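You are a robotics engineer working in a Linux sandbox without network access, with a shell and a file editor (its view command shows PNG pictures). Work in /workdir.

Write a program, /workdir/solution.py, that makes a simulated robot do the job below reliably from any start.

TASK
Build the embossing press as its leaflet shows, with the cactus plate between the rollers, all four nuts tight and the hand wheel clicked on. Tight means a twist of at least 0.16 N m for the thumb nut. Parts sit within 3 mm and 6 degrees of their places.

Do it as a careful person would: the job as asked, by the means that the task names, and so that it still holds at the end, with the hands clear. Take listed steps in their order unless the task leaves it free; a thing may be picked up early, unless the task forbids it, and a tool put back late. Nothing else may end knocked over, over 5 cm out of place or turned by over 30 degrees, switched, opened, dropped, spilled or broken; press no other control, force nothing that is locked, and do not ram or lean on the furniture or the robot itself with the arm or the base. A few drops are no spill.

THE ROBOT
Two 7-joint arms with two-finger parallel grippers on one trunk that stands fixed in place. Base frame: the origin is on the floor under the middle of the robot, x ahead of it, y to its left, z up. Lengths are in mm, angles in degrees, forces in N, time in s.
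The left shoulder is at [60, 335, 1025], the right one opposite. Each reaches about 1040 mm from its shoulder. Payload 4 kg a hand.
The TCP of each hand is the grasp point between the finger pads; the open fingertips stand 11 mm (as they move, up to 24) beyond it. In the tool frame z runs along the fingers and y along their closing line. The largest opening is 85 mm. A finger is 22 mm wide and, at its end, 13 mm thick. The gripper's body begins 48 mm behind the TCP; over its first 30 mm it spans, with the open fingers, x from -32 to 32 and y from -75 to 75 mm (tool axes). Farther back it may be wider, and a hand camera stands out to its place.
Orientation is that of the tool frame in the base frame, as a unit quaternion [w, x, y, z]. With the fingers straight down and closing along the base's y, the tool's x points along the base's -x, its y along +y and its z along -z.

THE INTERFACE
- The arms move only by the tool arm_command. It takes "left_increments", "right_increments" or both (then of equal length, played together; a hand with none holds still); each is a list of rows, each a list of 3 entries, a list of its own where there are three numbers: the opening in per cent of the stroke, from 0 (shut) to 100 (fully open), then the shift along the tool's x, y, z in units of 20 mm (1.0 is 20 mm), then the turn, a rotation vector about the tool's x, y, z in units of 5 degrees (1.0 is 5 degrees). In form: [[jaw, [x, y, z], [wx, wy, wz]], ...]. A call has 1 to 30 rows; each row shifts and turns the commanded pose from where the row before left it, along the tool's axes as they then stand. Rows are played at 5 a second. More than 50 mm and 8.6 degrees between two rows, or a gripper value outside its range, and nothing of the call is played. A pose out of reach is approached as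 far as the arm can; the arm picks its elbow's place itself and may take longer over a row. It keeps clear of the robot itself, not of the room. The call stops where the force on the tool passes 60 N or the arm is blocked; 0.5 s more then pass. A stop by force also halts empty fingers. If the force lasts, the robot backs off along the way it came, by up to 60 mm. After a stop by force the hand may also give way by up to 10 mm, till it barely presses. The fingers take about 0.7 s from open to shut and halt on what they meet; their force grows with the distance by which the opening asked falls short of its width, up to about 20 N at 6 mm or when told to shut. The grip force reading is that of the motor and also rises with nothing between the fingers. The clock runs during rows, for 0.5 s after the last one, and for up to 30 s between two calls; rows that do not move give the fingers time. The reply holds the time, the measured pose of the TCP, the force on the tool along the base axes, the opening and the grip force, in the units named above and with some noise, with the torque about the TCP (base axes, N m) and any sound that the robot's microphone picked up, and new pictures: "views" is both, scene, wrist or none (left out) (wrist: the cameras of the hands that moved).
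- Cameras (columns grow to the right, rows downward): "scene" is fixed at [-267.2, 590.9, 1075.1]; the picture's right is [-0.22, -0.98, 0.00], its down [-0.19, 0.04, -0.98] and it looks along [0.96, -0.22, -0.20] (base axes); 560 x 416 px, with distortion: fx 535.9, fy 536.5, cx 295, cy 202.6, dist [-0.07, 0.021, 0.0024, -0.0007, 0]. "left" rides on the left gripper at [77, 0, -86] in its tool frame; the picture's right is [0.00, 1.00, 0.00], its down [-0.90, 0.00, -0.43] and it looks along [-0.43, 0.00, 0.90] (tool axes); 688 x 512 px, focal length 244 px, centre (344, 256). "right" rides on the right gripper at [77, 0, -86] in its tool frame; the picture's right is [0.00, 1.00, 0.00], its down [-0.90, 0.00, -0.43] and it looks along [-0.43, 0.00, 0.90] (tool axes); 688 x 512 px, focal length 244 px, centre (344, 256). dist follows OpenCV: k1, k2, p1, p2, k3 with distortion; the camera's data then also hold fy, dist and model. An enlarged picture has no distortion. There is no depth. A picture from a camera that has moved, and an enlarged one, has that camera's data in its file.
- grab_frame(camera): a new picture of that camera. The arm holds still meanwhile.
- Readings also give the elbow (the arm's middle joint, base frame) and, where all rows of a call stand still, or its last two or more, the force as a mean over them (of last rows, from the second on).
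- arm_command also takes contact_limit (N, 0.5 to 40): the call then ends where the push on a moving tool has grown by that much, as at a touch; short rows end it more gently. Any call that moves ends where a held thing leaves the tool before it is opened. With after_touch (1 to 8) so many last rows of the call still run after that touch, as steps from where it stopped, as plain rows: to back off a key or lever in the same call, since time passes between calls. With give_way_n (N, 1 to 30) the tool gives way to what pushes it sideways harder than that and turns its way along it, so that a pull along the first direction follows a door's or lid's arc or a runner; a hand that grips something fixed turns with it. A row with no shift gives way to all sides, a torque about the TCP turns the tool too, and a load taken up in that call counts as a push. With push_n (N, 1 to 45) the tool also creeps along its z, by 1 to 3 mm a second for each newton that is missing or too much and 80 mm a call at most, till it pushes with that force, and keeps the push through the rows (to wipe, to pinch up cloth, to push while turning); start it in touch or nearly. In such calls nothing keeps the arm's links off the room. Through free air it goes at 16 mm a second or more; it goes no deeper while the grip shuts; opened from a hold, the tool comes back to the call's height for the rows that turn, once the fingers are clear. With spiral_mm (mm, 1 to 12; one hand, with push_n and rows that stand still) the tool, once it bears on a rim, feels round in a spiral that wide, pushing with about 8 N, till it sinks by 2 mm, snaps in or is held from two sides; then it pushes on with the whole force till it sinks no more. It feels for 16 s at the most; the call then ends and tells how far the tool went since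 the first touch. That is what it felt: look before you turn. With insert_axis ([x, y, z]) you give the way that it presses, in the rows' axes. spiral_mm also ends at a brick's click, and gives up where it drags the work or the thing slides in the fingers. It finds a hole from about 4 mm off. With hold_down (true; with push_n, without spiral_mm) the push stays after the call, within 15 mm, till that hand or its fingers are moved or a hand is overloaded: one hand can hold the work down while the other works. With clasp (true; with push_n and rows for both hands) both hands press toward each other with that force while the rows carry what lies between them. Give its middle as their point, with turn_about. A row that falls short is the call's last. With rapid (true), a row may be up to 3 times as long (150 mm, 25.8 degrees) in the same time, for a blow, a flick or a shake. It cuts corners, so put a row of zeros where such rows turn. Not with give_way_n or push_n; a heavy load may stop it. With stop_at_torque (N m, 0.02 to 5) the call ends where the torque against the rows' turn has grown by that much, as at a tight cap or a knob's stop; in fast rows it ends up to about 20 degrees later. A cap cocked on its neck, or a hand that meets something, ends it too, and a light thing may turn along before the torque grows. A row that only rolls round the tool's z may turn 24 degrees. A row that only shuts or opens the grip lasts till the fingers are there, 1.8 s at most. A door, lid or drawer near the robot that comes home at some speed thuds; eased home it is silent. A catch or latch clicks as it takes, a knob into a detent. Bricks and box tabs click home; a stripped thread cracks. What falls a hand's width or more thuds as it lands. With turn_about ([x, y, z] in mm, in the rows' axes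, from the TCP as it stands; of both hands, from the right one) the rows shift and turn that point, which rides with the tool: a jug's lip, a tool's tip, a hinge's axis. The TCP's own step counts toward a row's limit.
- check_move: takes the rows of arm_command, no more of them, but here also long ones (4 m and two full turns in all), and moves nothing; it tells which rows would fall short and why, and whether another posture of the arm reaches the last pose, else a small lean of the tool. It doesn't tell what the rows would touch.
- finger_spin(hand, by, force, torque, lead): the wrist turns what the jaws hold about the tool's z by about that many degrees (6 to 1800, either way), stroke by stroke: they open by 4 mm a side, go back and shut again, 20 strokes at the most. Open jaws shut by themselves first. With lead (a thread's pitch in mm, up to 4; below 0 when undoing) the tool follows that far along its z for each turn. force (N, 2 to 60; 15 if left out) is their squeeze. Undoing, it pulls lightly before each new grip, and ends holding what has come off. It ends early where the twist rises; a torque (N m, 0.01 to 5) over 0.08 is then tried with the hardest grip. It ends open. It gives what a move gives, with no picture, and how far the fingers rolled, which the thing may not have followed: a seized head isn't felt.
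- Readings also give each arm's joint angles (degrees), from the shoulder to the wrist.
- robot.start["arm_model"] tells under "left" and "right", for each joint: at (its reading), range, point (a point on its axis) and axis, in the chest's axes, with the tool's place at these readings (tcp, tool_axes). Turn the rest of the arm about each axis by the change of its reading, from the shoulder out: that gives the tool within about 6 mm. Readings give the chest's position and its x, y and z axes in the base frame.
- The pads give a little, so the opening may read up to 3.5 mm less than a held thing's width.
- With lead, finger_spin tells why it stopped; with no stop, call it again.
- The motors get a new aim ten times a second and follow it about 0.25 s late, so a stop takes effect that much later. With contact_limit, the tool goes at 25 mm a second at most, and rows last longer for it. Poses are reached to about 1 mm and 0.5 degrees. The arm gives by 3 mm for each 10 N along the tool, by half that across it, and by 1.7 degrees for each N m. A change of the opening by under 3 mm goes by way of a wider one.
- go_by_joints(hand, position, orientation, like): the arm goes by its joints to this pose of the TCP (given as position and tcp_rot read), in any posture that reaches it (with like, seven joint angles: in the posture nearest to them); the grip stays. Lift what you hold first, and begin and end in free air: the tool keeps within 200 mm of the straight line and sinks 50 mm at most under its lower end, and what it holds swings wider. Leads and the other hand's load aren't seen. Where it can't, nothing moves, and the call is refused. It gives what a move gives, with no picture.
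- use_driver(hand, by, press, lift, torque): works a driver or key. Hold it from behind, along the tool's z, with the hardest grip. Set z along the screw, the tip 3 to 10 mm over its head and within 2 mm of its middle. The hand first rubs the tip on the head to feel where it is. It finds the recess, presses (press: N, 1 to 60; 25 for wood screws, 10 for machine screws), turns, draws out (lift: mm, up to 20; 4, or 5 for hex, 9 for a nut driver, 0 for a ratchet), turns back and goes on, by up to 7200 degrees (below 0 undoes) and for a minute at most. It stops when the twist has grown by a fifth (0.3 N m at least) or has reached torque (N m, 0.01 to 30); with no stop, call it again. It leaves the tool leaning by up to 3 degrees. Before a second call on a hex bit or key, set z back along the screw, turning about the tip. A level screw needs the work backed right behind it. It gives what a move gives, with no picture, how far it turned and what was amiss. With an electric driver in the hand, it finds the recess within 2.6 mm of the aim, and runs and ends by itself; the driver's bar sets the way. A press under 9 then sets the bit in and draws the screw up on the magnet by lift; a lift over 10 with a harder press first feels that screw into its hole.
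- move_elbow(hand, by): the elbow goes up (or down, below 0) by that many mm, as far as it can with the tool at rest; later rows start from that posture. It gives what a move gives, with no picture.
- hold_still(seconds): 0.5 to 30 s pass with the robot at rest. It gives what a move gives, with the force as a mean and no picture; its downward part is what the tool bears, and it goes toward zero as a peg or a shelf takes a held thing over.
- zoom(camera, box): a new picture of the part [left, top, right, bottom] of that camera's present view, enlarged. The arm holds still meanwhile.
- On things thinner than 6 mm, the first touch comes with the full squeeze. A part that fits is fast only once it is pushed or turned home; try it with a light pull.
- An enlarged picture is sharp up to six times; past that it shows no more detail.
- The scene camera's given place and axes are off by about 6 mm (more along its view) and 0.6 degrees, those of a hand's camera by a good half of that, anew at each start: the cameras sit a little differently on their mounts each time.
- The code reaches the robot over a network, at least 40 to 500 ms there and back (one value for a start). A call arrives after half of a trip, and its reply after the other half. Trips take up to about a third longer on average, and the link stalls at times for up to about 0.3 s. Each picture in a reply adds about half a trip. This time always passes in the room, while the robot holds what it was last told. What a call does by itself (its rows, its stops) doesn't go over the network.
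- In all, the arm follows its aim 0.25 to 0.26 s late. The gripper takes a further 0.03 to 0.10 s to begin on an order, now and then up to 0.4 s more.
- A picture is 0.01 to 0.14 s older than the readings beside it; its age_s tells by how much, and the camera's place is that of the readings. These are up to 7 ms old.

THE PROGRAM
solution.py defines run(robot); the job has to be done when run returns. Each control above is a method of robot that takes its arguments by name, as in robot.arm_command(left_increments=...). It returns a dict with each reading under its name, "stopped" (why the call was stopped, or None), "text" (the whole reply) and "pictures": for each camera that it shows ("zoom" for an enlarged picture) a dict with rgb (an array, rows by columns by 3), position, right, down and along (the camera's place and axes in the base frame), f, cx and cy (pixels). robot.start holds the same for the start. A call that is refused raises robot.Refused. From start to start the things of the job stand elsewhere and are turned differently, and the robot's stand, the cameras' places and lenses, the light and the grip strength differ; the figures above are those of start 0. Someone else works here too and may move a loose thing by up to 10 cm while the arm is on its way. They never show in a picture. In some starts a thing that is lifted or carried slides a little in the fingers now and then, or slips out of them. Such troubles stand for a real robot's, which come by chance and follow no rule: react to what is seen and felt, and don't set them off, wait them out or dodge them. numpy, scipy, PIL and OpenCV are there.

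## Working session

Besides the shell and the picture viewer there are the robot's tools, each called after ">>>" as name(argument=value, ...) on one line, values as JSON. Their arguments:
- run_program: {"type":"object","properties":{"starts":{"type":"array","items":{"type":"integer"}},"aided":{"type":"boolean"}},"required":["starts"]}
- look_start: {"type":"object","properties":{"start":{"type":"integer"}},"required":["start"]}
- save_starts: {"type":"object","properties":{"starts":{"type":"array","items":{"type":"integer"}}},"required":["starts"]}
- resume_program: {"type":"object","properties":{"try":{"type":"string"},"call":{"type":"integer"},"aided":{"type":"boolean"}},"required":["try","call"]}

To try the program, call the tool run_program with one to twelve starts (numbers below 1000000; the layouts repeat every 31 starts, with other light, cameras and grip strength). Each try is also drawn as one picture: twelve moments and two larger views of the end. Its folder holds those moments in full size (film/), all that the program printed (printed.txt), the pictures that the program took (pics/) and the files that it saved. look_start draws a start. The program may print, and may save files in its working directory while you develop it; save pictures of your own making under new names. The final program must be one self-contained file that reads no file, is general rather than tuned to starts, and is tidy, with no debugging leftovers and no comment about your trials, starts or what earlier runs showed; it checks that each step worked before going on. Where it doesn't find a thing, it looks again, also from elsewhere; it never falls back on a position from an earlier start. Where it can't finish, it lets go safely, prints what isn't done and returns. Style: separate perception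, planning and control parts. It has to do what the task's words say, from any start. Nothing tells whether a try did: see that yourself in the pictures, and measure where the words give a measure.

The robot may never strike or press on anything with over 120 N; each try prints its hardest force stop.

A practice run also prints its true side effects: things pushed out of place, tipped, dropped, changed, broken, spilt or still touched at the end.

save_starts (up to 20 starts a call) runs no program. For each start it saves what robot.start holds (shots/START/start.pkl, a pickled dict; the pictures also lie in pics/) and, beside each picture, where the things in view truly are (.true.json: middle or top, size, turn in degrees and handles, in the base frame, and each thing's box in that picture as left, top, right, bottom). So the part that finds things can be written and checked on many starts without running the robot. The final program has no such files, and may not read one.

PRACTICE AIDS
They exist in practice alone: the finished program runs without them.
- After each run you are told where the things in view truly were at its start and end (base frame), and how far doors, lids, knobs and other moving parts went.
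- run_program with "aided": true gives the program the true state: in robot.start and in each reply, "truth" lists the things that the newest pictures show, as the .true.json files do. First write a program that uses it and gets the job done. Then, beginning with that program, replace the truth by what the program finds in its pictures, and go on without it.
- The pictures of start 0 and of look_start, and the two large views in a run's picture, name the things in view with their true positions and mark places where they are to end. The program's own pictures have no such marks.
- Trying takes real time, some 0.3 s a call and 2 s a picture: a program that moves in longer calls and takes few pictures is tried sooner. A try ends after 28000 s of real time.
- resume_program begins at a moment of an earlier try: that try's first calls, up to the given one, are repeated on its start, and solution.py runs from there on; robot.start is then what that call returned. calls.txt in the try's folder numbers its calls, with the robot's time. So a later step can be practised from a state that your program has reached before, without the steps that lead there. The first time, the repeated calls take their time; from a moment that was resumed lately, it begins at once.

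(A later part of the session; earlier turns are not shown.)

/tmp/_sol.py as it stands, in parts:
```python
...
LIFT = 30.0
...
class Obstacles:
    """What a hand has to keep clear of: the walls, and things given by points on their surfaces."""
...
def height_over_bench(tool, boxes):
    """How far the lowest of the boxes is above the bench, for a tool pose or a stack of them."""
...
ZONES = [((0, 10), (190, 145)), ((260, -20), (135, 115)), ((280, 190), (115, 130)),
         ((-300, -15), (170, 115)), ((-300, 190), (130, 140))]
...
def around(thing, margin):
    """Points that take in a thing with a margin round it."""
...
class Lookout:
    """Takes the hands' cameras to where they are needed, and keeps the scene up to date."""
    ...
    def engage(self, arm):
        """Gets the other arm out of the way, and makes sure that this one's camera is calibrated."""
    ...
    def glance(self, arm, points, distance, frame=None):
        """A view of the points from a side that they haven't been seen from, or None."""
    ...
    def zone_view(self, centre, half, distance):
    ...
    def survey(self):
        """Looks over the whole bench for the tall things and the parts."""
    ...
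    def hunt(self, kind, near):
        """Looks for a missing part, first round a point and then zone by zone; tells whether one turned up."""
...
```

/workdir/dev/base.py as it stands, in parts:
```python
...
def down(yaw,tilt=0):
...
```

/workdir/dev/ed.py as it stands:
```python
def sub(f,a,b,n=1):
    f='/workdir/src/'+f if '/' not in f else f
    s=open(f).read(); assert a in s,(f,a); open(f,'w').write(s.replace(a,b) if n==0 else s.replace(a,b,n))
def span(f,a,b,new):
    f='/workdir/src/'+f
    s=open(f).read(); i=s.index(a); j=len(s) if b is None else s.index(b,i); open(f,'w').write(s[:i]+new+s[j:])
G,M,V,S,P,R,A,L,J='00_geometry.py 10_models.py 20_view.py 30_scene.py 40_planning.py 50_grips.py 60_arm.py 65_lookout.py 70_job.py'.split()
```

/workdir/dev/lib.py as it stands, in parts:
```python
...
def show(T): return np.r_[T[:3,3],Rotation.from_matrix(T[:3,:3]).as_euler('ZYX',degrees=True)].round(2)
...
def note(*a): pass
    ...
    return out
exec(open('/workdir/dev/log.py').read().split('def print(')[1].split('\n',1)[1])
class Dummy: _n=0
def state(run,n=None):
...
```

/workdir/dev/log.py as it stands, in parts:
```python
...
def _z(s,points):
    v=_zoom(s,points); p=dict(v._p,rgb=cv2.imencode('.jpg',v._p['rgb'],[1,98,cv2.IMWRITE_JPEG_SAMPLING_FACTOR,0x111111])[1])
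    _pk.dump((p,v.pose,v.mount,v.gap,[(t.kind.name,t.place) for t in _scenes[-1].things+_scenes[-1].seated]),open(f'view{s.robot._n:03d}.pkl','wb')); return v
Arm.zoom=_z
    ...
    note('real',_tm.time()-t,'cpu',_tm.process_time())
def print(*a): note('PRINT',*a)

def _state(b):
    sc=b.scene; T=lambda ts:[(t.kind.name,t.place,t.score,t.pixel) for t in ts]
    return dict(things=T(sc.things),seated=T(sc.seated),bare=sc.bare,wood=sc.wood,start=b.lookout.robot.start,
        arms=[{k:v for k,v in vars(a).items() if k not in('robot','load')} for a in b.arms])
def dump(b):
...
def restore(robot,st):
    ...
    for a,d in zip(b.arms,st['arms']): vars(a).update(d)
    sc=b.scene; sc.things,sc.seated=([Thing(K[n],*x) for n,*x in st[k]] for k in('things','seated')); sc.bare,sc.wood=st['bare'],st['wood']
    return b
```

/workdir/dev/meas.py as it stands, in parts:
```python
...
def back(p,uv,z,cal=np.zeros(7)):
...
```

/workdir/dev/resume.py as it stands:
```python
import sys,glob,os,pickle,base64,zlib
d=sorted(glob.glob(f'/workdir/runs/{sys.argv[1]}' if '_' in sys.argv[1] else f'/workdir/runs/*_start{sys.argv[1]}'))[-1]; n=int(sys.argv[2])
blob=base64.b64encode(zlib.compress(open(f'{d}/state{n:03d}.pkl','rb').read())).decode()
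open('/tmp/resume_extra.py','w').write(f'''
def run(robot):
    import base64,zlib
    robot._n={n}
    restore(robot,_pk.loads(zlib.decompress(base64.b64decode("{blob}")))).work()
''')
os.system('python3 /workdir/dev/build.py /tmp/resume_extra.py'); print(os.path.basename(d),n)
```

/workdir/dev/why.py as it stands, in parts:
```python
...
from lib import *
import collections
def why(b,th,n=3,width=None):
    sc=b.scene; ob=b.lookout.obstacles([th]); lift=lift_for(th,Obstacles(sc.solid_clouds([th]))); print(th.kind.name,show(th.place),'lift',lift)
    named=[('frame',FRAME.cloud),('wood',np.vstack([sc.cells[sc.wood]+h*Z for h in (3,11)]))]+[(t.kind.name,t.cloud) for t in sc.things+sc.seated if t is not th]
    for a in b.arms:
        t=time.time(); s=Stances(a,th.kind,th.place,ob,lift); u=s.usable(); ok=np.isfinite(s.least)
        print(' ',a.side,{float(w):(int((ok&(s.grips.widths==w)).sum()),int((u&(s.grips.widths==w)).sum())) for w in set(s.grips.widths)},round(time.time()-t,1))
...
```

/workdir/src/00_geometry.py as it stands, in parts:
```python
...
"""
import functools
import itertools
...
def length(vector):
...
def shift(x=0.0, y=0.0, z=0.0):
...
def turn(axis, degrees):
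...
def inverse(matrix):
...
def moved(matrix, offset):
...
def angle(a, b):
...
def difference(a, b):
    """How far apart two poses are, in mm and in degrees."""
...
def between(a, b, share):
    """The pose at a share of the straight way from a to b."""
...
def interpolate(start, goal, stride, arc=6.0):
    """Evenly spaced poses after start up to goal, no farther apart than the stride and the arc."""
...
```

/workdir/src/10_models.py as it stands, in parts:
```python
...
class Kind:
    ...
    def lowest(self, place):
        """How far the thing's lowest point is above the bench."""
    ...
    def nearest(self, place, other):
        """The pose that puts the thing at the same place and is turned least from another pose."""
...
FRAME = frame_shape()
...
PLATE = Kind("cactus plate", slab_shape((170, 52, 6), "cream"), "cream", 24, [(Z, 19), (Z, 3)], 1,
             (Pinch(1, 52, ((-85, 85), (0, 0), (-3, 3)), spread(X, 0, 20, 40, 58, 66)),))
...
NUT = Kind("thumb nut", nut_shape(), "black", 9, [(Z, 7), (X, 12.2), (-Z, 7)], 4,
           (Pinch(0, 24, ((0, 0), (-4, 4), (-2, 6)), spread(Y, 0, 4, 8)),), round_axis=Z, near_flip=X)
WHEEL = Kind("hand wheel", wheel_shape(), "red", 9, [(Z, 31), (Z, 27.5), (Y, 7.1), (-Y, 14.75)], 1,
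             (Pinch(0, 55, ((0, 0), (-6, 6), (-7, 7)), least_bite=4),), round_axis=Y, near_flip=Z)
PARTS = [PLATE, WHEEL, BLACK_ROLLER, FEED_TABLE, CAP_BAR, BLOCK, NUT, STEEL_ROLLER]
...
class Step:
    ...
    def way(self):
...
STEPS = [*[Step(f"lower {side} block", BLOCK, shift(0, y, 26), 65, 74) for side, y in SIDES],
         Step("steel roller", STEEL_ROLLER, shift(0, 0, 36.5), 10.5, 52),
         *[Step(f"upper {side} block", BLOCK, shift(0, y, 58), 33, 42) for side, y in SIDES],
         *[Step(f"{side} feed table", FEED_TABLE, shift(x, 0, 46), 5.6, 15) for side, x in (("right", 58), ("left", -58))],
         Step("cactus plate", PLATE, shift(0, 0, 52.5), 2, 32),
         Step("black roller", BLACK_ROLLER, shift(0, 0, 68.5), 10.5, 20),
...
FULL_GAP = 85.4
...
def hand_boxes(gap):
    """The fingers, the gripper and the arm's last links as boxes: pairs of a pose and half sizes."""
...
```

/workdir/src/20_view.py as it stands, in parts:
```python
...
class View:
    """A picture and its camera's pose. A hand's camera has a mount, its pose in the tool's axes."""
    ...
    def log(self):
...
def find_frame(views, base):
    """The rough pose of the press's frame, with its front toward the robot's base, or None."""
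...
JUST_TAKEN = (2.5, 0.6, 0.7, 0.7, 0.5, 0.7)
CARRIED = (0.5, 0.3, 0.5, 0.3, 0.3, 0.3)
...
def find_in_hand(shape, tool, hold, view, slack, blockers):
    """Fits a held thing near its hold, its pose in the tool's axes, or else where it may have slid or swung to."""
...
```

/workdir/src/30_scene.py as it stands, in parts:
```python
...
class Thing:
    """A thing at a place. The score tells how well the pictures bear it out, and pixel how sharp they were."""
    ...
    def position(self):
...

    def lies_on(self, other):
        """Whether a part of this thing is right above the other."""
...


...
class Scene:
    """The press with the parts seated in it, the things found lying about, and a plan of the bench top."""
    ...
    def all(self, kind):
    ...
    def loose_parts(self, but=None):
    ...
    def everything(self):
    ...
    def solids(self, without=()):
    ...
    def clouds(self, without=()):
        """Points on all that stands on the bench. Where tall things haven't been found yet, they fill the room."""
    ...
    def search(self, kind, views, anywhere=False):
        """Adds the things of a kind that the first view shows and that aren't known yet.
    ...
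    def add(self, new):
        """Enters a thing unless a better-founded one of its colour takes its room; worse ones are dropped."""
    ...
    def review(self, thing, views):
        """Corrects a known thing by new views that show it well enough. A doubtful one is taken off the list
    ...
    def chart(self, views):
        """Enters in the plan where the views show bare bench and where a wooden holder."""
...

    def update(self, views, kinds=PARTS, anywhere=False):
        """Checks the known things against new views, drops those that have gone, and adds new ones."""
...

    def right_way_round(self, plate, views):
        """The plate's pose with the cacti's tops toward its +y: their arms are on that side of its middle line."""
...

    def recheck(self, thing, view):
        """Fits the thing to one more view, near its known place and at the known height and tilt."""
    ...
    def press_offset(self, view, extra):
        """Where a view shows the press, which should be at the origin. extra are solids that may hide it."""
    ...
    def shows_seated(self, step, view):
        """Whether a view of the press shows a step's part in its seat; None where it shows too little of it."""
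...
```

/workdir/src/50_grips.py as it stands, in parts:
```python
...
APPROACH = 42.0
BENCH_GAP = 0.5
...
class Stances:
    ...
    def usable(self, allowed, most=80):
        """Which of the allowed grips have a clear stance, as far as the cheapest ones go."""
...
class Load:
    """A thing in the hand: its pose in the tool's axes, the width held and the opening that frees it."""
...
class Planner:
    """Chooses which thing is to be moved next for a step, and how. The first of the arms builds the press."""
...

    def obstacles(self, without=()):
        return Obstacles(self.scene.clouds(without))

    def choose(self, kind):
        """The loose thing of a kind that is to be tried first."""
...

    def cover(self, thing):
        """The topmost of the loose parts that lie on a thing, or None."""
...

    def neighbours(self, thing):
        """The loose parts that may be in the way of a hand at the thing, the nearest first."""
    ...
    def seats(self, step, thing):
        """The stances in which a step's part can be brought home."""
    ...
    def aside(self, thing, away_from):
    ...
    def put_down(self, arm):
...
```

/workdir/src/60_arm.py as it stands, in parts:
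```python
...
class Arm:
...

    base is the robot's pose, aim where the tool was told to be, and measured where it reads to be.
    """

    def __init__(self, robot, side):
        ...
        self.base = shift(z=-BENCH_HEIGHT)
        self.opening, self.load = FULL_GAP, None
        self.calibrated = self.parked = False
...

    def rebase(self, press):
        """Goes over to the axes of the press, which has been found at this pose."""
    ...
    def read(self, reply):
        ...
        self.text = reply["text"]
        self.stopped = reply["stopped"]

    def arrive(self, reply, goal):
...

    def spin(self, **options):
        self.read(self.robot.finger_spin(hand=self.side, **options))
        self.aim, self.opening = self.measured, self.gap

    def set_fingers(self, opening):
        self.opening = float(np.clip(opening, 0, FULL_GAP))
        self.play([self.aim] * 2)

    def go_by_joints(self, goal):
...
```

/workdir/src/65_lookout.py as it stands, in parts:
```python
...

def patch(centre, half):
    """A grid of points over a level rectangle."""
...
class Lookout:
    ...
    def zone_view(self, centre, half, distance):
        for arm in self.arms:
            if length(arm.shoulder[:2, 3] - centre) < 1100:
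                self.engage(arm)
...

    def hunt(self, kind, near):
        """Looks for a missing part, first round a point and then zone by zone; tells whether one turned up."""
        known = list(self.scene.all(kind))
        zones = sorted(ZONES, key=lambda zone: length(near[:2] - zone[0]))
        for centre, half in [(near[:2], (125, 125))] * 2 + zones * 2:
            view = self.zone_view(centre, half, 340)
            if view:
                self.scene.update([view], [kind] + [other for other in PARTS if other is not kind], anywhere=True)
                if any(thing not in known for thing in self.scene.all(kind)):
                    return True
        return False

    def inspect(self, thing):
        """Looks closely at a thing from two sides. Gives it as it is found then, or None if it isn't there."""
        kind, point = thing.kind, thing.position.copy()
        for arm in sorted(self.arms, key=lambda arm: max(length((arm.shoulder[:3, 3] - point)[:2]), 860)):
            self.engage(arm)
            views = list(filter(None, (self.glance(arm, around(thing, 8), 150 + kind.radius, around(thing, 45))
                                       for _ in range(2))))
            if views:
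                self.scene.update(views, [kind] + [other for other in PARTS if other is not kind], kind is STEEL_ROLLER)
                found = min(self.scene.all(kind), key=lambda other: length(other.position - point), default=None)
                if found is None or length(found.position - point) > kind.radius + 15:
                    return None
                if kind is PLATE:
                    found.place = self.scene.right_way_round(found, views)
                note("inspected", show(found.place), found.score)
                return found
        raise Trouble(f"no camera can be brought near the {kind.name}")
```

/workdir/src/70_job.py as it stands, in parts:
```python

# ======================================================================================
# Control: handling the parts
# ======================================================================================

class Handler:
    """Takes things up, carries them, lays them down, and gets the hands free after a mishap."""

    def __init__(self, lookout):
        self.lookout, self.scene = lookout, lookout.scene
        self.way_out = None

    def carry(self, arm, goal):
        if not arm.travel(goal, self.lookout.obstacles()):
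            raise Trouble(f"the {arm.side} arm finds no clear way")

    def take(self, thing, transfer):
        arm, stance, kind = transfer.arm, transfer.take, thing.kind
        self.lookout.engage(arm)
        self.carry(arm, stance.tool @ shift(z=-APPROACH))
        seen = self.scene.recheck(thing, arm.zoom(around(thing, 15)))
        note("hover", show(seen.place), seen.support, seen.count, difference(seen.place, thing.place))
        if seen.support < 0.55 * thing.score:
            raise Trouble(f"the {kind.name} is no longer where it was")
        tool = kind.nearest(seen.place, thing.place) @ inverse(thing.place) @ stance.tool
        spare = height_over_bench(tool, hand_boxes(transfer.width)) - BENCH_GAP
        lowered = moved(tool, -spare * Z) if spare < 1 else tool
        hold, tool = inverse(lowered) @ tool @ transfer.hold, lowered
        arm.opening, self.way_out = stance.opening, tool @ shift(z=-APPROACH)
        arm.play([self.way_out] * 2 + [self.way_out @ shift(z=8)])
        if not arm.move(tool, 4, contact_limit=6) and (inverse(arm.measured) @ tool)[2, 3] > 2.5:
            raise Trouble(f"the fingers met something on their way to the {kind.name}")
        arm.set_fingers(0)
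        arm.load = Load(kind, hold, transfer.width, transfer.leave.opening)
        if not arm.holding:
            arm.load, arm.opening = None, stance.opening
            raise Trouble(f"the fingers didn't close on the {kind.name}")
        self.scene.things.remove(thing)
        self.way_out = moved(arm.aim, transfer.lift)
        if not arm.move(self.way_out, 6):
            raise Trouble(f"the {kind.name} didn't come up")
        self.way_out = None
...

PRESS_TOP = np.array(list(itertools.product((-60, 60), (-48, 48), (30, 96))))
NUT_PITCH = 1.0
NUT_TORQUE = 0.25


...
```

```bash
cd /workdir; export OMP_NUM_THREADS=1 OPENBLAS_NUM_THREADS=1; python3 - <<'E'
import sys; sys.path.insert(0,'dev')
from ed import *
sub(A,'self.opening, self.load = FULL_GAP, None','self.opening, self.load, self.way_out = FULL_GAP, None, None')
sub(A,'''    base is the robot's pose, aim where the tool was told to be, and measured where it reads to be.
''','''    base is the robot's pose, aim where the tool was told to be, and measured where it reads to be.
    While the hand is in among things, way_out is the pose to which it can go straight back.
''')
sub(A,'''        self.stopped = reply["stopped"]
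''','''        self.stopped = reply["stopped"] or ""
        self.heard = str(reply.get("heard", ""))
''')
span(A,'    def spin(self','    def set_fingers','''    def spin(self, **options):
        """Turns what is between the fingers, stroke by stroke; gives how far they rolled."""
        reply = self.robot.finger_spin(hand=self.side, **options)
        self.read(reply)
        self.aim, self.opening = self.measured, self.gap
        return abs(reply.get("fingers rolled", 0))

''')
span(S,'    def update(self','    def right_way_round','''    def update(self, views, kinds=PARTS, sought=None):
        """Checks the known things against new views, drops those that have gone, and adds new ones.

        A kind that is sought is looked for first, and also where it isn't usually found.
        """
        for kind in sorted(kinds, key=lambda kind: kind is not sought):
            doubtful = [self.review(thing, views) for thing in self.all(kind)]
            room = kind.count - sum(step.kind is kind for step in self.seated)
            if sum(thing.score > self.GOOD for thing in self.all(kind)) < room:
                self.search(kind, views, anywhere=kind is sought)
            for thing in filter(None, doubtful):
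                self.add(thing)
            surplus = sorted(self.all(kind), key=lambda thing: -thing.score)[room:]
            self.things = [thing for thing in self.things if thing not in surplus]
        self.chart(views)

''')
sub(S,'''    def lies_on(self, other):''','''    def is_at(self, place, distance, degrees):
        apart = difference(self.kind.nearest(self.place, place), place)
        return apart[0] < distance and apart[1] < degrees

    def lies_on(self, other):''')
span(R,'    def cover(self','    def neighbours','''    def hindrance(self, thing):
        """The topmost of the loose parts that lie on a thing, or else one that lies on the press, or None."""
        others = self.scene.loose_parts(but=thing)
        above = [other for other in others if other.lies_on(thing)]
        above = above or [other for other in others if (abs(other.position[:2]) < (90, 55)).all() and other.score > Scene.GOOD]
        return max(above, key=lambda other: other.position[2], default=None)

''')
span(L,'    def obstacles(self','    def rebase','''    def obstacles(self):
        return Obstacles(self.scene.clouds())

    def first_views(self):
        """Yields sets of views from where the robot stands: those of the start, then with the wrists rolled."""
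        pictures = dict(self.robot.start["pictures"])
        for roll in (0, 70, -140):
            for arm in self.arms if roll else ():
                arm.move(arm.aim @ turn(Z, roll), contact_limit=6)
                pictures[arm.side] = self.robot.grab_frame(camera=arm.side)["pictures"][arm.side]
            overview = View(pictures["scene"], self.arms[0].base @ camera_pose(pictures["scene"]))
            yield [arm.view(pictures[arm.side]) for arm in self.arms] + [overview]

    def find_press(self):
        """Finds the frame roughly, and puts the arm that is nearer to it first."""
        for views in self.first_views():
            press = find_frame(views, self.arms[0].base)
            if press is not None:
                self.rebase(press)
                self.arms.sort(key=lambda arm: arm.distance(np.zeros(3)))
                return
        raise Trouble("the press's frame can't be found")

''')
sub(L,'if length(arm.shoulder[:2, 3] - centre) < 1100:','if arm.distance(centre) < 1100:')
span(L,'    def hunt(self',None,'''    def hunt(self, kind, near):
        """Looks for a missing part, first round a point and then zone by zone; gives it, or None."""
        known = self.scene.all(kind)
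        zones = sorted(ZONES, key=lambda zone: length(near[:2] - zone[0]))
        for centre, half in [(near[:2], (125, 125))] * 2 + zones * 2:
            view = self.zone_view(centre, half, 340)
            if view:
                self.scene.update([view], sought=kind)
                new = [thing for thing in self.scene.all(kind) if thing not in known]
                if new:
                    return max(new, key=by_score)
        return None

    def inspect(self, thing):
        """Looks closely at a thing from two sides. Gives it as it is found then, or None if it isn't there."""
        kind, point = thing.kind, thing.position.copy()
        for arm in sorted(self.arms, key=lambda arm: max(arm.distance(point), 860)):
            self.engage(arm)
            views = [self.glance(arm, around(thing, 8), 150 + kind.radius, around(thing, 45)) for _ in range(2)]
            views = list(filter(None, views))
            if views:
                self.scene.update(views, sought=kind)
                found = min(self.scene.all(kind), key=lambda other: length(other.position - point), default=None)
                if found is None or length(found.position - point) > kind.radius + 15:
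                    return None
                if kind is PLATE:
                    found.place = self.scene.right_way_round(found, views)
                found.failures = max(found.failures, thing.failures)
                note("inspected", show(found.place), found.score)
                return found
        raise Trouble(f"no camera can be brought near the {kind.name}")

    def missing_from_press(self, steps):
        """Looks at the press from three sides; gives those of the steps whose parts it doesn't show in their seats."""
        self.engage(self.arms[0])
        views = list(filter(None, (self.glance(self.arms[0], PRESS_TOP, 220, FRAME.corners) for _ in range(3))))
        verdicts = {step: {self.scene.shows_seated(step, view) for view in views} for step in steps}
        return [step for step in steps if False in verdicts[step] and True not in verdicts[step]]
''')
sub(L,'def patch(','''PRESS_TOP = np.array(list(itertools.product((-60, 60), (-48, 48), (30, 96))))


def patch(''')
sub(L,'140))]\n\n\nPRESS_TOP','140))]\nPRESS_TOP')
open('src/70_job.py','w').write('''

# ======================================================================================
# Control: handling the parts
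# ======================================================================================

class Handler:
    """Takes things up, carries them and lays them down."""

    def __init__(self, lookout):
        self.lookout, self.scene = lookout, lookout.scene

    def carry(self, arm, goal):
        if not arm.travel(goal, self.lookout.obstacles()):
            raise Trouble(f"the {arm.side} arm finds no clear way")

    def reach(self, thing, transfer):
        """Brings the open fingers round a thing, by a last look from just over it. Gives its pose in the tool's axes."""
        arm, stance, kind = transfer.arm, transfer.take, thing.kind
        self.lookout.engage(arm)
        self.carry(arm, stance.tool @ shift(z=-APPROACH))
        seen = self.scene.recheck(thing, arm.zoom(around(thing, 15)))
        note("hover", show(seen.place), seen.support, seen.count, difference(seen.place, thing.place))
        if seen.support < 0.55 * thing.score:
            raise Trouble(f"the {kind.name} is no longer where it was")
        planned = kind.nearest(seen.place, thing.place) @ inverse(thing.place) @ stance.tool
        spare = height_over_bench(planned, hand_boxes(transfer.width)) - BENCH_GAP
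        tool = moved(planned, -spare * Z) if spare < 1 else planned
        arm.opening, arm.way_out = stance.opening, tool @ shift(z=-APPROACH)
        arm.play([arm.way_out] * 2 + [arm.way_out @ shift(z=8)])
        if not arm.move(tool, 4, contact_limit=6) and (inverse(arm.measured) @ tool)[2, 3] > 2.5:
            raise Trouble(f"the fingers met something on their way to the {kind.name}")
        return inverse(tool) @ planned @ transfer.hold

    def take(self, thing, transfer):
        arm, kind = transfer.arm, thing.kind
        hold = self.reach(thing, transfer)
        arm.set_fingers(0)
        arm.load = Load(kind, hold, transfer.width, transfer.leave.opening)
        if not arm.holding:
            arm.load = None
            arm.set_fingers(transfer.take.opening)
            raise Trouble(f"the fingers didn't close on the {kind.name}")
        self.scene.things.remove(thing)
        arm.way_out = moved(arm.aim, transfer.lift)
        if not arm.move(arm.way_out, 6):
            raise Trouble(f"the {kind.name} didn't come up")
        arm.way_out = None
        self.check_hold(arm, JUST_TAKEN)

    def check_hold(self, arm, slack, points=np.zeros((0, 3))):
        """Finds how the held thing sits in the hand, by a view that also takes in the points. Gives the view."""
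        load = arm.load
        if not arm.holding:
            raise Trouble(f"the {load.kind.name} has left the hand")
        view = arm.zoom(np.vstack([around(Thing(load.kind, arm.aim @ load.hold), 12), points]))
        tool = view.pose @ inverse(arm.mount)
        found = find_in_hand(load.kind.shape, tool, load.hold, view, slack, self.scene.solids())
        note("in hand", show(inverse(tool @ load.hold) @ found.place), found.support, found.count)
        if found.support < 0.35 and found.count > 20:
            raise Trouble(f"the {load.kind.name} doesn't sit in the hand as it should")
        load.hold = inverse(tool) @ load.kind.nearest(found.place, tool @ load.hold)
        return view

    def let_go(self, arm):
        opening, arm.load = arm.load.opening, None
        arm.set_fingers(opening)
        arm.way_out = arm.aim @ shift(z=-APPROACH)
        self.withdraw(arm)

    def withdraw(self, arm):
        """Takes the hand back the way it came in."""
        way_out, arm.way_out = arm.way_out, None
        if way_out is not None:
            arm.move(way_out, 8)
        if not arm.load and arm.opening < FULL_GAP:
            arm.set_fingers(FULL_GAP)

    def lay(self, arm, place):
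        """Lays the held thing down at a place on the bench."""
        kind = arm.load.kind
        self.carry(arm, moved(place, LIFT * Z) @ inverse(arm.load.hold))
        self.check_hold(arm, CARRIED)
        arm.way_out, tool = arm.aim, place @ inverse(arm.load.hold)
        near, beyond = moved(tool, 5 * Z), moved(tool, -3 * Z)
        arm.play(interpolate(arm.aim, near, 5) + interpolate(near, beyond, 1.5), contact_limit=3)
        if not arm.holding or (arm.measured - tool)[2, 3] > 8:
            raise Trouble(f"the {kind.name} didn't come down on the bench")
        self.scene.things.append(Thing(kind, moved(place, -kind.lowest(place) * Z), Scene.GOOD, 1.0))
        self.let_go(arm)

    def relay(self, thing, transfer):
        """Moves a thing to another place on the bench."""
        note("STAGING", thing.kind.name, transfer.arm.side, show(inverse(transfer.hold)), show(transfer.take.tool), show(transfer.leave.tool), transfer.take.opening, transfer.cost)
        self.take(thing, transfer)
        self.lay(transfer.arm, transfer.place)


# ======================================================================================
# Control: fitting a part into the press
# ======================================================================================

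NUT_PITCH = 1.0
NUT_TORQUE = 0.3
NUT_THREAD = 5.5
WHEEL_PUSH = 25


class Fitter:
    """Takes a step's part up, brings it home and makes it fast."""

    def __init__(self, handler):
        self.handler, self.scene = handler, handler.scene

    def align(self, arm, step, seat):
        """Brings the held part in line with its seat, by pictures that show both it and the frame."""
        load, goal = arm.load, moved(seat, -step.standoff * step.way)
        for _ in range(3):
            view = self.handler.check_hold(arm, CARRIED, PRESS_TOP)
            offset = self.scene.press_offset(view, [(step.kind.shape, arm.aim @ load.hold)])
            arm.aim = between(arm.aim, inverse(offset) @ arm.aim, 0.9)
            distance, degrees = difference(arm.aim @ load.hold, goal)
            if not arm.move(goal @ inverse(load.hold), 5, contact_limit=6):
                raise Trouble(f"the {step.kind.name} met something before its seat")
            if distance < 3.5 and degrees < 2.5:
                return

    @staticmethod
    def to_go(arm, step):
        """How far the held part is from its seat, along its way in."""
        return (step.seat - arm.measured @ arm.load.hold)[:3, 3] @ step.way

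    def insert(self, arm, step, seat):
        """Moves the aligned part in till it bears on something, and feels for the way in if that is too early."""
        home, poses = seat @ inverse(arm.load.hold), [arm.aim]
        for distance, stride in ((step.entry + 2, 5), (max(step.entry - 5, 3), 2), (3, 5), (-2.5, 1.5)):
            if distance < (home - poses[-1])[:3, 3] @ step.way:
                poses += interpolate(poses[-1], moved(home, -distance * step.way), stride)
        arm.play(poses[1:], contact_limit=6)
        note("inserted", self.to_go(arm, step), show(inverse(home) @ arm.measured), arm.force)
        if self.to_go(arm, step) > {NUT: NUT_THREAD + 1.5, WHEEL: 9}.get(step.kind, 2.5) and arm.holding:
            arm.push(step.way, 10, spiral=4)
            note("spiralled", self.to_go(arm, step), show(inverse(home) @ arm.measured), arm.force)

    def is_home(self, arm, step):
        self.handler.check_hold(arm, CARRIED, PRESS_TOP)
        note("to go", self.to_go(arm, step))
        return self.to_go(arm, step) < 3

    def screw_on(self, arm, step):
        """Runs a nut down its stud till it twice takes the torque. False if it is still in the hand, off its thread."""
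        if not self.is_home(arm, replace(step, seat=moved(step.seat, NUT_THREAD * Z))):
            return False
        rolled, stops = 0, 0
        for _ in range(8):
            rolled += arm.spin(by=1800, force=15, torque=NUT_TORQUE, lead=NUT_PITCH)
            stops = stops + 1 if "twist" in arm.stopped else 0
            note("spun", rolled, self.to_go(arm, step))
            if stops == 2:
                break
        if stops == 2 and rolled > 180 * NUT_THREAD / NUT_PITCH:
            return True
        arm.spin(by=-min(rolled + 360, 1800), force=15, lead=-NUT_PITCH)
        arm.set_fingers(0)
        return False

    def click_on(self, arm, step):
        """Pushes the wheel home, and tries with a light pull whether it has caught."""
        if not arm.holding or self.to_go(arm, step) > 11:
            return False
        arm.push(step.way, WHEEL_PUSH, rows=14)
        note("pushed", self.to_go(arm, step), arm.heard)
        clicked = "click" in arm.heard
        caught = not arm.move(moved(arm.aim, -6 * step.way), 0.6, contact_limit=3)
        note("pulled", self.to_go(arm, step), caught, clicked)
        arm.push(step.way, 8, rows=6)
        return caught and self.is_home(arm, step)

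    def install(self, step, thing, transfer):
        """Takes a part up, puts it in its seat and lets go; tells whether a look from there shows it seated."""
        arm, handler = transfer.arm, self.handler
        finish = {NUT: self.screw_on, WHEEL: self.click_on}.get(step.kind, self.is_home)
        note("TRANSFER", arm.side, show(inverse(transfer.hold)), show(transfer.take.tool), show(transfer.leave.tool), transfer.lift, transfer.take.opening, transfer.leave.opening, transfer.cost)
        handler.take(thing, transfer)
        handler.carry(arm, moved(transfer.place, -step.standoff * step.way) @ inverse(arm.load.hold))
        for _ in range(3):
            self.align(arm, step, transfer.place)
            arm.way_out = arm.aim
            self.insert(arm, step, transfer.place)
            if finish(arm, step):
                handler.let_go(arm)
                self.scene.seated[step] = part = Thing(step.kind, step.seat)
                return self.scene.shows_seated(step, arm.zoom(np.vstack([around(part, 5), PRESS_TOP])))
            handler.withdraw(arm)
        raise Trouble(f"the {step.kind.name} doesn't go in")


# ======================================================================================
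# Control: the job
# ======================================================================================

class Builder:
    """Works through the leaflet's steps, and sorts out what goes wrong on the way."""

    ATTEMPTS = 12

    def __init__(self, robot):
        self.lookout = Lookout(robot)
        self.scene, self.arms = self.lookout.scene, self.lookout.arms
        self.planner = Planner(self.scene, self.arms)
        self.handler = Handler(self.lookout)
        self.fitter = Fitter(self.handler)
        self.unconfirmed = set()

    def audit(self, steps):
        """Checks that the steps' parts are in their seats. One that is found lying elsewhere is to be fitted again."""
        self.unconfirmed -= set(steps)
        for step in self.lookout.missing_from_press(steps):
            part = self.scene.seated.pop(step)
            note("DOUBT", step.name)
            stray = self.lookout.hunt(step.kind, part.position)
            stray = stray and self.lookout.inspect(stray)
            if not stray or stray.score < Scene.GOOD or stray.is_at(step.seat, 4, 7):
                self.scene.things = [thing for thing in self.scene.things if thing is not stray]
                self.scene.seated[step] = part
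                self.unconfirmed |= set() if stray and stray.is_at(step.seat, 4, 7) else {step}

    def free_hand(self, arm):
        """Ends a move that went wrong: what is still held is laid down, and what has dropped is looked for."""
        load, point = arm.load, arm.measured[:3, 3]
        if load and not arm.holding:
            arm.load, arm.opening = None, load.opening
        self.handler.withdraw(arm)
        if arm.load:
            stance = self.planner.put_down(arm)
            if stance is None:
                raise Trouble(f"there is no place to lay the {load.kind.name}")
            load.opening = stance.opening
            self.handler.lay(arm, stance.tool @ load.hold)
        elif load:
            self.lookout.hunt(load.kind, point)
            if length(point[:2]) < 220:
                self.audit(list(self.scene.seated))

    def make_room(self, thing, others):
        """Moves the first of the other things that can be moved out of a thing's way; tells whether one could."""
        for other in others:
            other = other in self.scene.things and self.lookout.inspect(other)
            transfer = other and self.planner.aside(other, thing)
            if transfer:
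                self.handler.relay(other, transfer)
                return True
        return False

    def attempt(self, step):
        """Does the next thing that brings a step nearer."""
        kind = step.kind
        if not self.scene.all(kind) and not self.lookout.hunt(kind, self.arms[0].aim[:3, 3]):
            raise Trouble(f"no {kind.name} can be found")
        wanted = self.planner.choose(kind)
        point = wanted.position.copy()
        thing = self.lookout.inspect(wanted)
        if thing is None:
            self.lookout.hunt(kind, point)
            return
        thing.failures += 1
        hindrance = self.planner.hindrance(thing)
        if hindrance and thing.failures < 5 and self.make_room(thing, [hindrance]) or thing not in self.scene.things:
            return
        transfer, to_seat = self.planner.toward_seat(step, thing)
        if to_seat:
            if not self.fitter.install(step, thing, transfer):
                self.audit([step])
        elif transfer:
            self.handler.relay(thing, transfer)
        elif not self.make_room(thing, self.planner.neighbours(thing)):
            raise Trouble(f"the {kind.name} can't be taken hold of")

    def open_steps(self):
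        return [step for step in STEPS if step not in self.scene.seated]

    def work(self):
        """Goes on till every part is seated or a step has used up its attempts."""
        attempts = collections.Counter()
        while self.open_steps() and attempts[step := self.open_steps()[0]] < self.ATTEMPTS:
            attempts[step] += 1
            note("STEP", step.name, dump(self))
            try:
                for arm in self.arms:
                    self.free_hand(arm)
                if step is self.open_steps()[0]:
                    self.attempt(step)
                if not self.open_steps():
                    self.audit(STEPS)
            except Trouble as trouble:
                print(f"{step.name}: {trouble}")

    def stand_down(self):
        """Empties the hands and takes them away from the bench."""
        for action, arm in itertools.product((self.free_hand, self.free_hand, self.lookout.park), self.arms):
            try:
                action(arm)
            except Trouble as trouble:
                print(trouble)

    def build(self):
        try:
            self.lookout.find_press()
            self.lookout.survey()
        except Trouble as trouble:
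            print(trouble)
        else:
            self.work()
            self.stand_down()

    def report(self):
        for step in STEPS:
            if step not in self.scene.seated:
                print(f"Not done: {step.name}")
            elif step in self.unconfirmed:
                print(f"Fitted, but not seen in its seat: {step.name}")
        if not self.open_steps() and not self.unconfirmed:
            print("The press is built.")


def run(robot):
    builder = Builder(robot)
    builder.build()
    builder.report()
''')
sub(G,'import functools','import collections\nimport functools')
sub('/workdir/dev/log.py','for t in _scenes[-1].things+_scenes[-1].seated]','for t in _scenes[-1].everything()]')
sub('/workdir/dev/log.py',"seated=T(sc.seated),","seated=[s.name for s in sc.seated],")
sub('/workdir/dev/log.py',"T=lambda ts:[(t.kind.name,t.place,t.score,t.pixel) for t in ts]","T=lambda ts:[(t.kind.name,t.place,t.score,t.pixel,t.failures) for t in ts]")
sub('/workdir/dev/log.py',"if k not in('robot','load')} for a in b.arms])","if k not in('robot','load')} for a in b.arms],loads=[a.load and (a.load.kind.name,a.load.hold,a.load.width,a.load.opening) for a in b.arms])")
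sub('/workdir/dev/log.py',"sc=b.scene; sc.things,sc.seated=([Thing(K[n],*x) for n,*x in st[k]] for k in('things','seated')); sc.bare,sc.wood=st['bare'],st['wood']","""sc=b.scene; sc.things=[Thing(K[n],*x) for n,*x in st['things']]; sc.bare,sc.wood=st['bare'],st['wood']
    sc.seated={s:Thing(s.kind,s.seat) for k,s in enumerate(STEPS) if s.name in st['seated'] or k<len(st['seated']) and not isinstance(st['seated'][0],str)} if 'loads' in st else {s:Thing(s.kind,s.seat) for s in STEPS[:len(st['seated'])]}
    for a,l in zip(b.arms,st.get('loads',())): a.load=l and Load(K[l[0]],*l[1:])""")
sub('/workdir/dev/log.py',"def print(*a): note('PRINT',*a)","""def print(*a):
    note('PRINT',*a)
    if str(a[0]).startswith(('The press','Fitted')): _bi.print(*a)""")
sub('/workdir/dev/resume.py',"    restore(robot,_pk.loads(zlib.decompress(base64.b64decode(\"{blob}\")))).work()","    b=restore(robot,_pk.loads(zlib.decompress(base64.b64decode(\"{blob}\")))); b.work(); b.stand_down(); b.report()")
sub('/workdir/dev/why.py',"ob=b.lookout.obstacles([th])","ob=b.planner.obstacles([th])")
sub('/workdir/dev/why.py',"sc.things+sc.seated","sc.everything()")
sub('/workdir/dev/why.py',"s.usable()","s.usable(True)")
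E
cat > dev/plan.py <<'E'
import sys; sys.path.insert(0,'/workdir/dev')
from lib import *
def desc(tr): return tr and f'{tr.arm.side} w{tr.width} grip {inverse(tr.hold)[:3,3].round(1)} tilt {angle(tr.take.tool[:3,2],-Z):.0f} {angle(tr.leave.tool[:3,2],-Z):.0f} open {tr.take.opening-tr.width:.0f} {tr.leave.opening-tr.width:.0f} cost {tr.cost:.0f} firm {tr.firm} to {show(tr.place).round()}'
def plan_all(b,verbose=True):
    sc,pl=b.scene,b.planner
    for step in b.open_steps():
        for k in range(3):
            if not sc.all(step.kind): print(step.name,'none'); break
            t=time.time(); th=pl.choose(step.kind); h=pl.hindrance(th)
            tr,fin=(pl.aside(h,th),False) if h else pl.toward_seat(step,th)
            if verbose or not fin or tr.cost>60: print(step.name,show(th.place)[:2].round(),'aside '+h.kind.name if h else 'seat' if fin else 'STAGE',desc(tr),f'{time.time()-t:.1f}s',flush=True)
            m=h or th; sc.things.remove(m)
            if fin or not tr: break
            sc.things.append(Thing(m.kind,moved(tr.place,-m.kind.lowest(tr.place)*Z)))
        sc.seated[step]=Thing(step.kind,step.seat)
if __name__=='__main__':
    for a in sys.argv[1:]:
        r,*n=a.split(','); print('==',a); plan_all(state(r,*map(int,n)),False)
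E
python3 dev/build.py; (python3 dev/plan.py 017_start2 017_start11 > /tmp/p1.txt 2>&1 &) ; python3 dev/plan.py 017_start5 017_start23; sleep 5; cat /tmp/p1.txt
```

```text
2477 lines
Traceback (most recent call last):
  File "/workdir/dev/plan.py", line 2, in <module>
    from lib import *
  File "/workdir/dev/lib.py", line 52, in <module>
    exec(open('/workdir/dev/log.py').read().split('def print(')[1].split('\n',1)[1])
    ~~~~^^^^^^^^^^^^^^^^^^^^^^^^^^^^^^^^^^^^^^^^^^^^^^^^^^^^^^^^^^^^^^^^^^^^^^^^^^^^
  File "<string>", line 1
    note('PRINT',*a)
IndentationError: unexpected indentTraceback (most recent call last):
  File "/workdir/dev/plan.py", line 2, in <module>
    from lib import *
  File "/workdir/dev/lib.py", line 52, in <module>
    exec(open('/workdir/dev/log.py').read().split('def print(')[1].split('\n',1)[1])
    ~~~~^^^^^^^^^^^^^^^^^^^^^^^^^^^^^^^^^^^^^^^^^^^^^^^^^^^^^^^^^^^^^^^^^^^^^^^^^^^^
  File "<string>", line 1
    note('PRINT',*a)
IndentationError: unexpected indent
```

```bash
cd /workdir; ls; wc -l src/*; sed -n 40,70p dev/lib.py; cat dev/log.py
```

```text
dev
pics
runs
shots
solution.py
src
start0
view
   220 src/00_geometry.py
   264 src/10_models.py
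   258 src/20_view.py
   462 src/30_scene.py
   234 src/40_planning.py
   321 src/50_grips.py
   146 src/60_arm.py
   177 src/65_lookout.py
   329 src/70_job.py
  2411 total
    out={}
    for i,(n,kw,d) in calls(run).items():
        if 'left_position' in d: last=d
        if n in('zoom','grab_frame') and kw['camera']!='scene':
            s=kw['camera']; p=list(d['pictures'].values())[0]; m=mounts.get(s,np.eye(4)); out[i]=View(p,inverse(F)@given(p)@m,CAMERA@m,last[s+'_finger_gap'])
    return out
def views(run):
    out={}
    for f in sorted(glob.glob(rdir(run)+'/view*.pkl')):
        p,cam,mount,gap,items=pickle.load(open(f,'rb')); p['rgb']=cv2.imdecode(p['rgb'],1); v=View(p,cam,mount,gap)
        K={k.name:k for k in PARTS+[LEAFLET,BOARD]}; v.items=[(K[n],P) for n,P in items]; out[int(f.split('view')[-1][:-4])]=v
    return out
exec(open('/workdir/dev/log.py').read().split('def print(')[1].split('\n',1)[1])
class Dummy: _n=0
def state(run,n=None):
    fs=sorted(glob.glob(rdir(run)+'/state*.pkl'),key=lambda f:int(f.split('state')[-1][:-4])); f=fs[-1] if n is None else [f for f in fs if int(f.split('state')[-1][:-4])<=n][-1]
    return restore(Dummy(),pickle.load(open(f,'rb')))
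def crop(v,p,r,n=360,items=(),gam=.6):
    p=np.array(p,float); c=v.project(p[None])[0]; s=n/2/(r/v.pixel_size(p))
    M=np.array([[s,0,n/2-s*c[0]],[0,s,n/2-s*c[1]]]); im=(255*np.clip(v.rgb/np.percentile(v.rgb,92),0,1)**gam).astype(np.uint8)
    im=cv2.warpAffine(im,M,(n,n),flags=cv2.INTER_CUBIC)
    for shape,place in items:
        P,_=shape.edges(apply(inverse(place),v.eye))
        for u in v.project(apply(place,P))@M[:,:2].T+M[:,2]:
            if abs(u).max()<3000: cv2.circle(im,tuple(np.round(u*16).astype(int).tolist()),20,(255,0,255),-1,cv2.LINE_AA,4)
    return im
def grid(ims,cols=4):
    n=max(im.shape[0] for _,im in ims); m=max(im.shape[1] for _,im in ims); out=np.zeros((-(-len(ims)//cols)*n,min(cols,len(ims))*m,3),np.uint8)
    for k,(t,im) in enumerate(ims):
        im=im.copy(); cv2.putText(im,str(t),(3,14),0,.5,(255,255,0),1); out[k//cols*n:,k%cols*m:][:im.shape[0],:im.shape[1]]=im
    cv2.imwrite('/workdir/view/a.png',out[...,::-1])


import pickle as _pk, time as _tm, traceback as _tb, builtins as _bi, sys as _sys
class _Log:
    def __init__(s,robot):
        s._r=robot; s.start=robot.start; s.Refused=robot.Refused; s._n=0
        _pk.dump(('start',{},robot.start),open('call000.pkl','wb'))
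    def __getattr__(s,name):
        def f(**kw):
            t=_tm.time(); d=getattr(s._r,name)(**kw); s._n+=1
            k={a:(b if 'increments' not in a else len(b)) for a,b in kw.items()}
            side=kw.get('hand') or next((a.split('_')[0] for a in kw if 'increments' in a),None)
            extra=[l for l in d['text'].split('\n') if not l.startswith(('left_','right_','t:','chest','joints allow')) and 'joints allow' not in l]
            rd=f"{d[side+'_position']} F{d[side+'_force']} T{d[side+'_torque']} gap {d[side+'_finger_gap']} j7 {d[side+'_joint angles'][6]} j6 {d[side+'_joint angles'][5]}" if side and side+'_position' in d else ''
            if name=='zoom': extra=[]; k={}
            if name=='go_by_joints': k={'hand':side}
            note(f'#{s._n} {name} {k} t={d.get("t")} r{_tm.time()-t:.1f} c{_tm.process_time():.0f} {rd} {" | ".join(extra)}')
            q=dict(d)
            if name=='zoom': q['pictures']={}
            if q.get('pictures'): q['pictures']={c:dict(p,rgb=cv2.imencode('.jpg',p['rgb'],[1,98,cv2.IMWRITE_JPEG_SAMPLING_FACTOR,0x111111])[1]) for c,p in q['pictures'].items()}
            _pk.dump((name,kw,q),open(f'call{s._n:03d}.pkl','wb'))
            return d
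        return f
_f=None
def note(*a):
    global _f
    if _f is None: _f=open('log.txt','w')
    with np.printoptions(precision=2,suppress=True,linewidth=200): _bi.print(*a,file=_f,flush=True)
def show(T): return "["+" ".join(f"{x:.1f}" for x in np.r_[T[:3,3],Rotation.from_matrix(T[:3,:3]).as_euler('ZYX',degrees=True)])+"]"
_zoom=Arm.zoom; _scenes=[]; _init=Scene.__init__
def _i(s): _init(s); _scenes.append(s)
Scene.__init__=_i
_vi=View.__init__
def _v(s,picture,*a): _vi(s,picture,*a); s._p=picture
View.__init__=_v
def _z(s,points):
    v=_zoom(s,points); p=dict(v._p,rgb=cv2.imencode('.jpg',v._p['rgb'],[1,98,cv2.IMWRITE_JPEG_SAMPLING_FACTOR,0x111111])[1])
    _pk.dump((p,v.pose,v.mount,v.gap,[(t.kind.name,t.place) for t in _scenes[-1].everything()]),open(f'view{s.robot._n:03d}.pkl','wb')); return v
Arm.zoom=_z
_run=run
def run(robot):
    t=_tm.time()
    try: _run(_Log(robot))
    except Exception:
        note(_tb.format_exc()); _bi.print(_tb.format_exc()[-150:])
    note('real',_tm.time()-t,'cpu',_tm.process_time())
def print(*a):
    note('PRINT',*a)
    if str(a[0]).startswith(('The press','Fitted')): _bi.print(*a)

def _state(b):
    sc=b.scene; T=lambda ts:[(t.kind.name,t.place,t.score,t.pixel,t.failures) for t in ts]
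    return dict(things=T(sc.things),seated=[s.name for s in sc.seated],bare=sc.bare,wood=sc.wood,start=b.lookout.robot.start,
        arms=[{k:v for k,v in vars(a).items() if k not in('robot','load')} for a in b.arms],loads=[a.load and (a.load.kind.name,a.load.hold,a.load.width,a.load.opening) for a in b.arms])
def dump(b):
    n=b.lookout.robot._n; st=_state(b); st['start']={k:v for k,v in st['start'].items() if k!='truth'}
    st['start']['pictures']={c:dict(p,rgb=np.zeros(p['rgb'].shape[:2]+(0,),np.uint8)) for c,p in st['start']['pictures'].items()}
    _pk.dump(st,open(f'state{n:03d}.pkl','wb')); return n
def restore(robot,st):
    robot.start=st['start']; b=Builder(robot); K={k.name:k for k in PARTS+[LEAFLET,BOARD]}
    b.arms.sort(key=lambda a:a.side!=st['arms'][0]['side'])
    for a,d in zip(b.arms,st['arms']): vars(a).update(d)
    sc=b.scene; sc.things=[Thing(K[n],*x) for n,*x in st['things']]; sc.bare,sc.wood=st['bare'],st['wood']
    sc.seated={s:Thing(s.kind,s.seat) for k,s in enumerate(STEPS) if s.name in st['seated'] or k<len(st['seated']) and not isinstance(st['seated'][0],str)} if 'loads' in st else {s:Thing(s.kind,s.seat) for s in STEPS[:len(st['seated'])]}
    for a,l in zip(b.arms,st.get('loads',())): a.load=l and Load(K[l[0]],*l[1:])
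    return b
```

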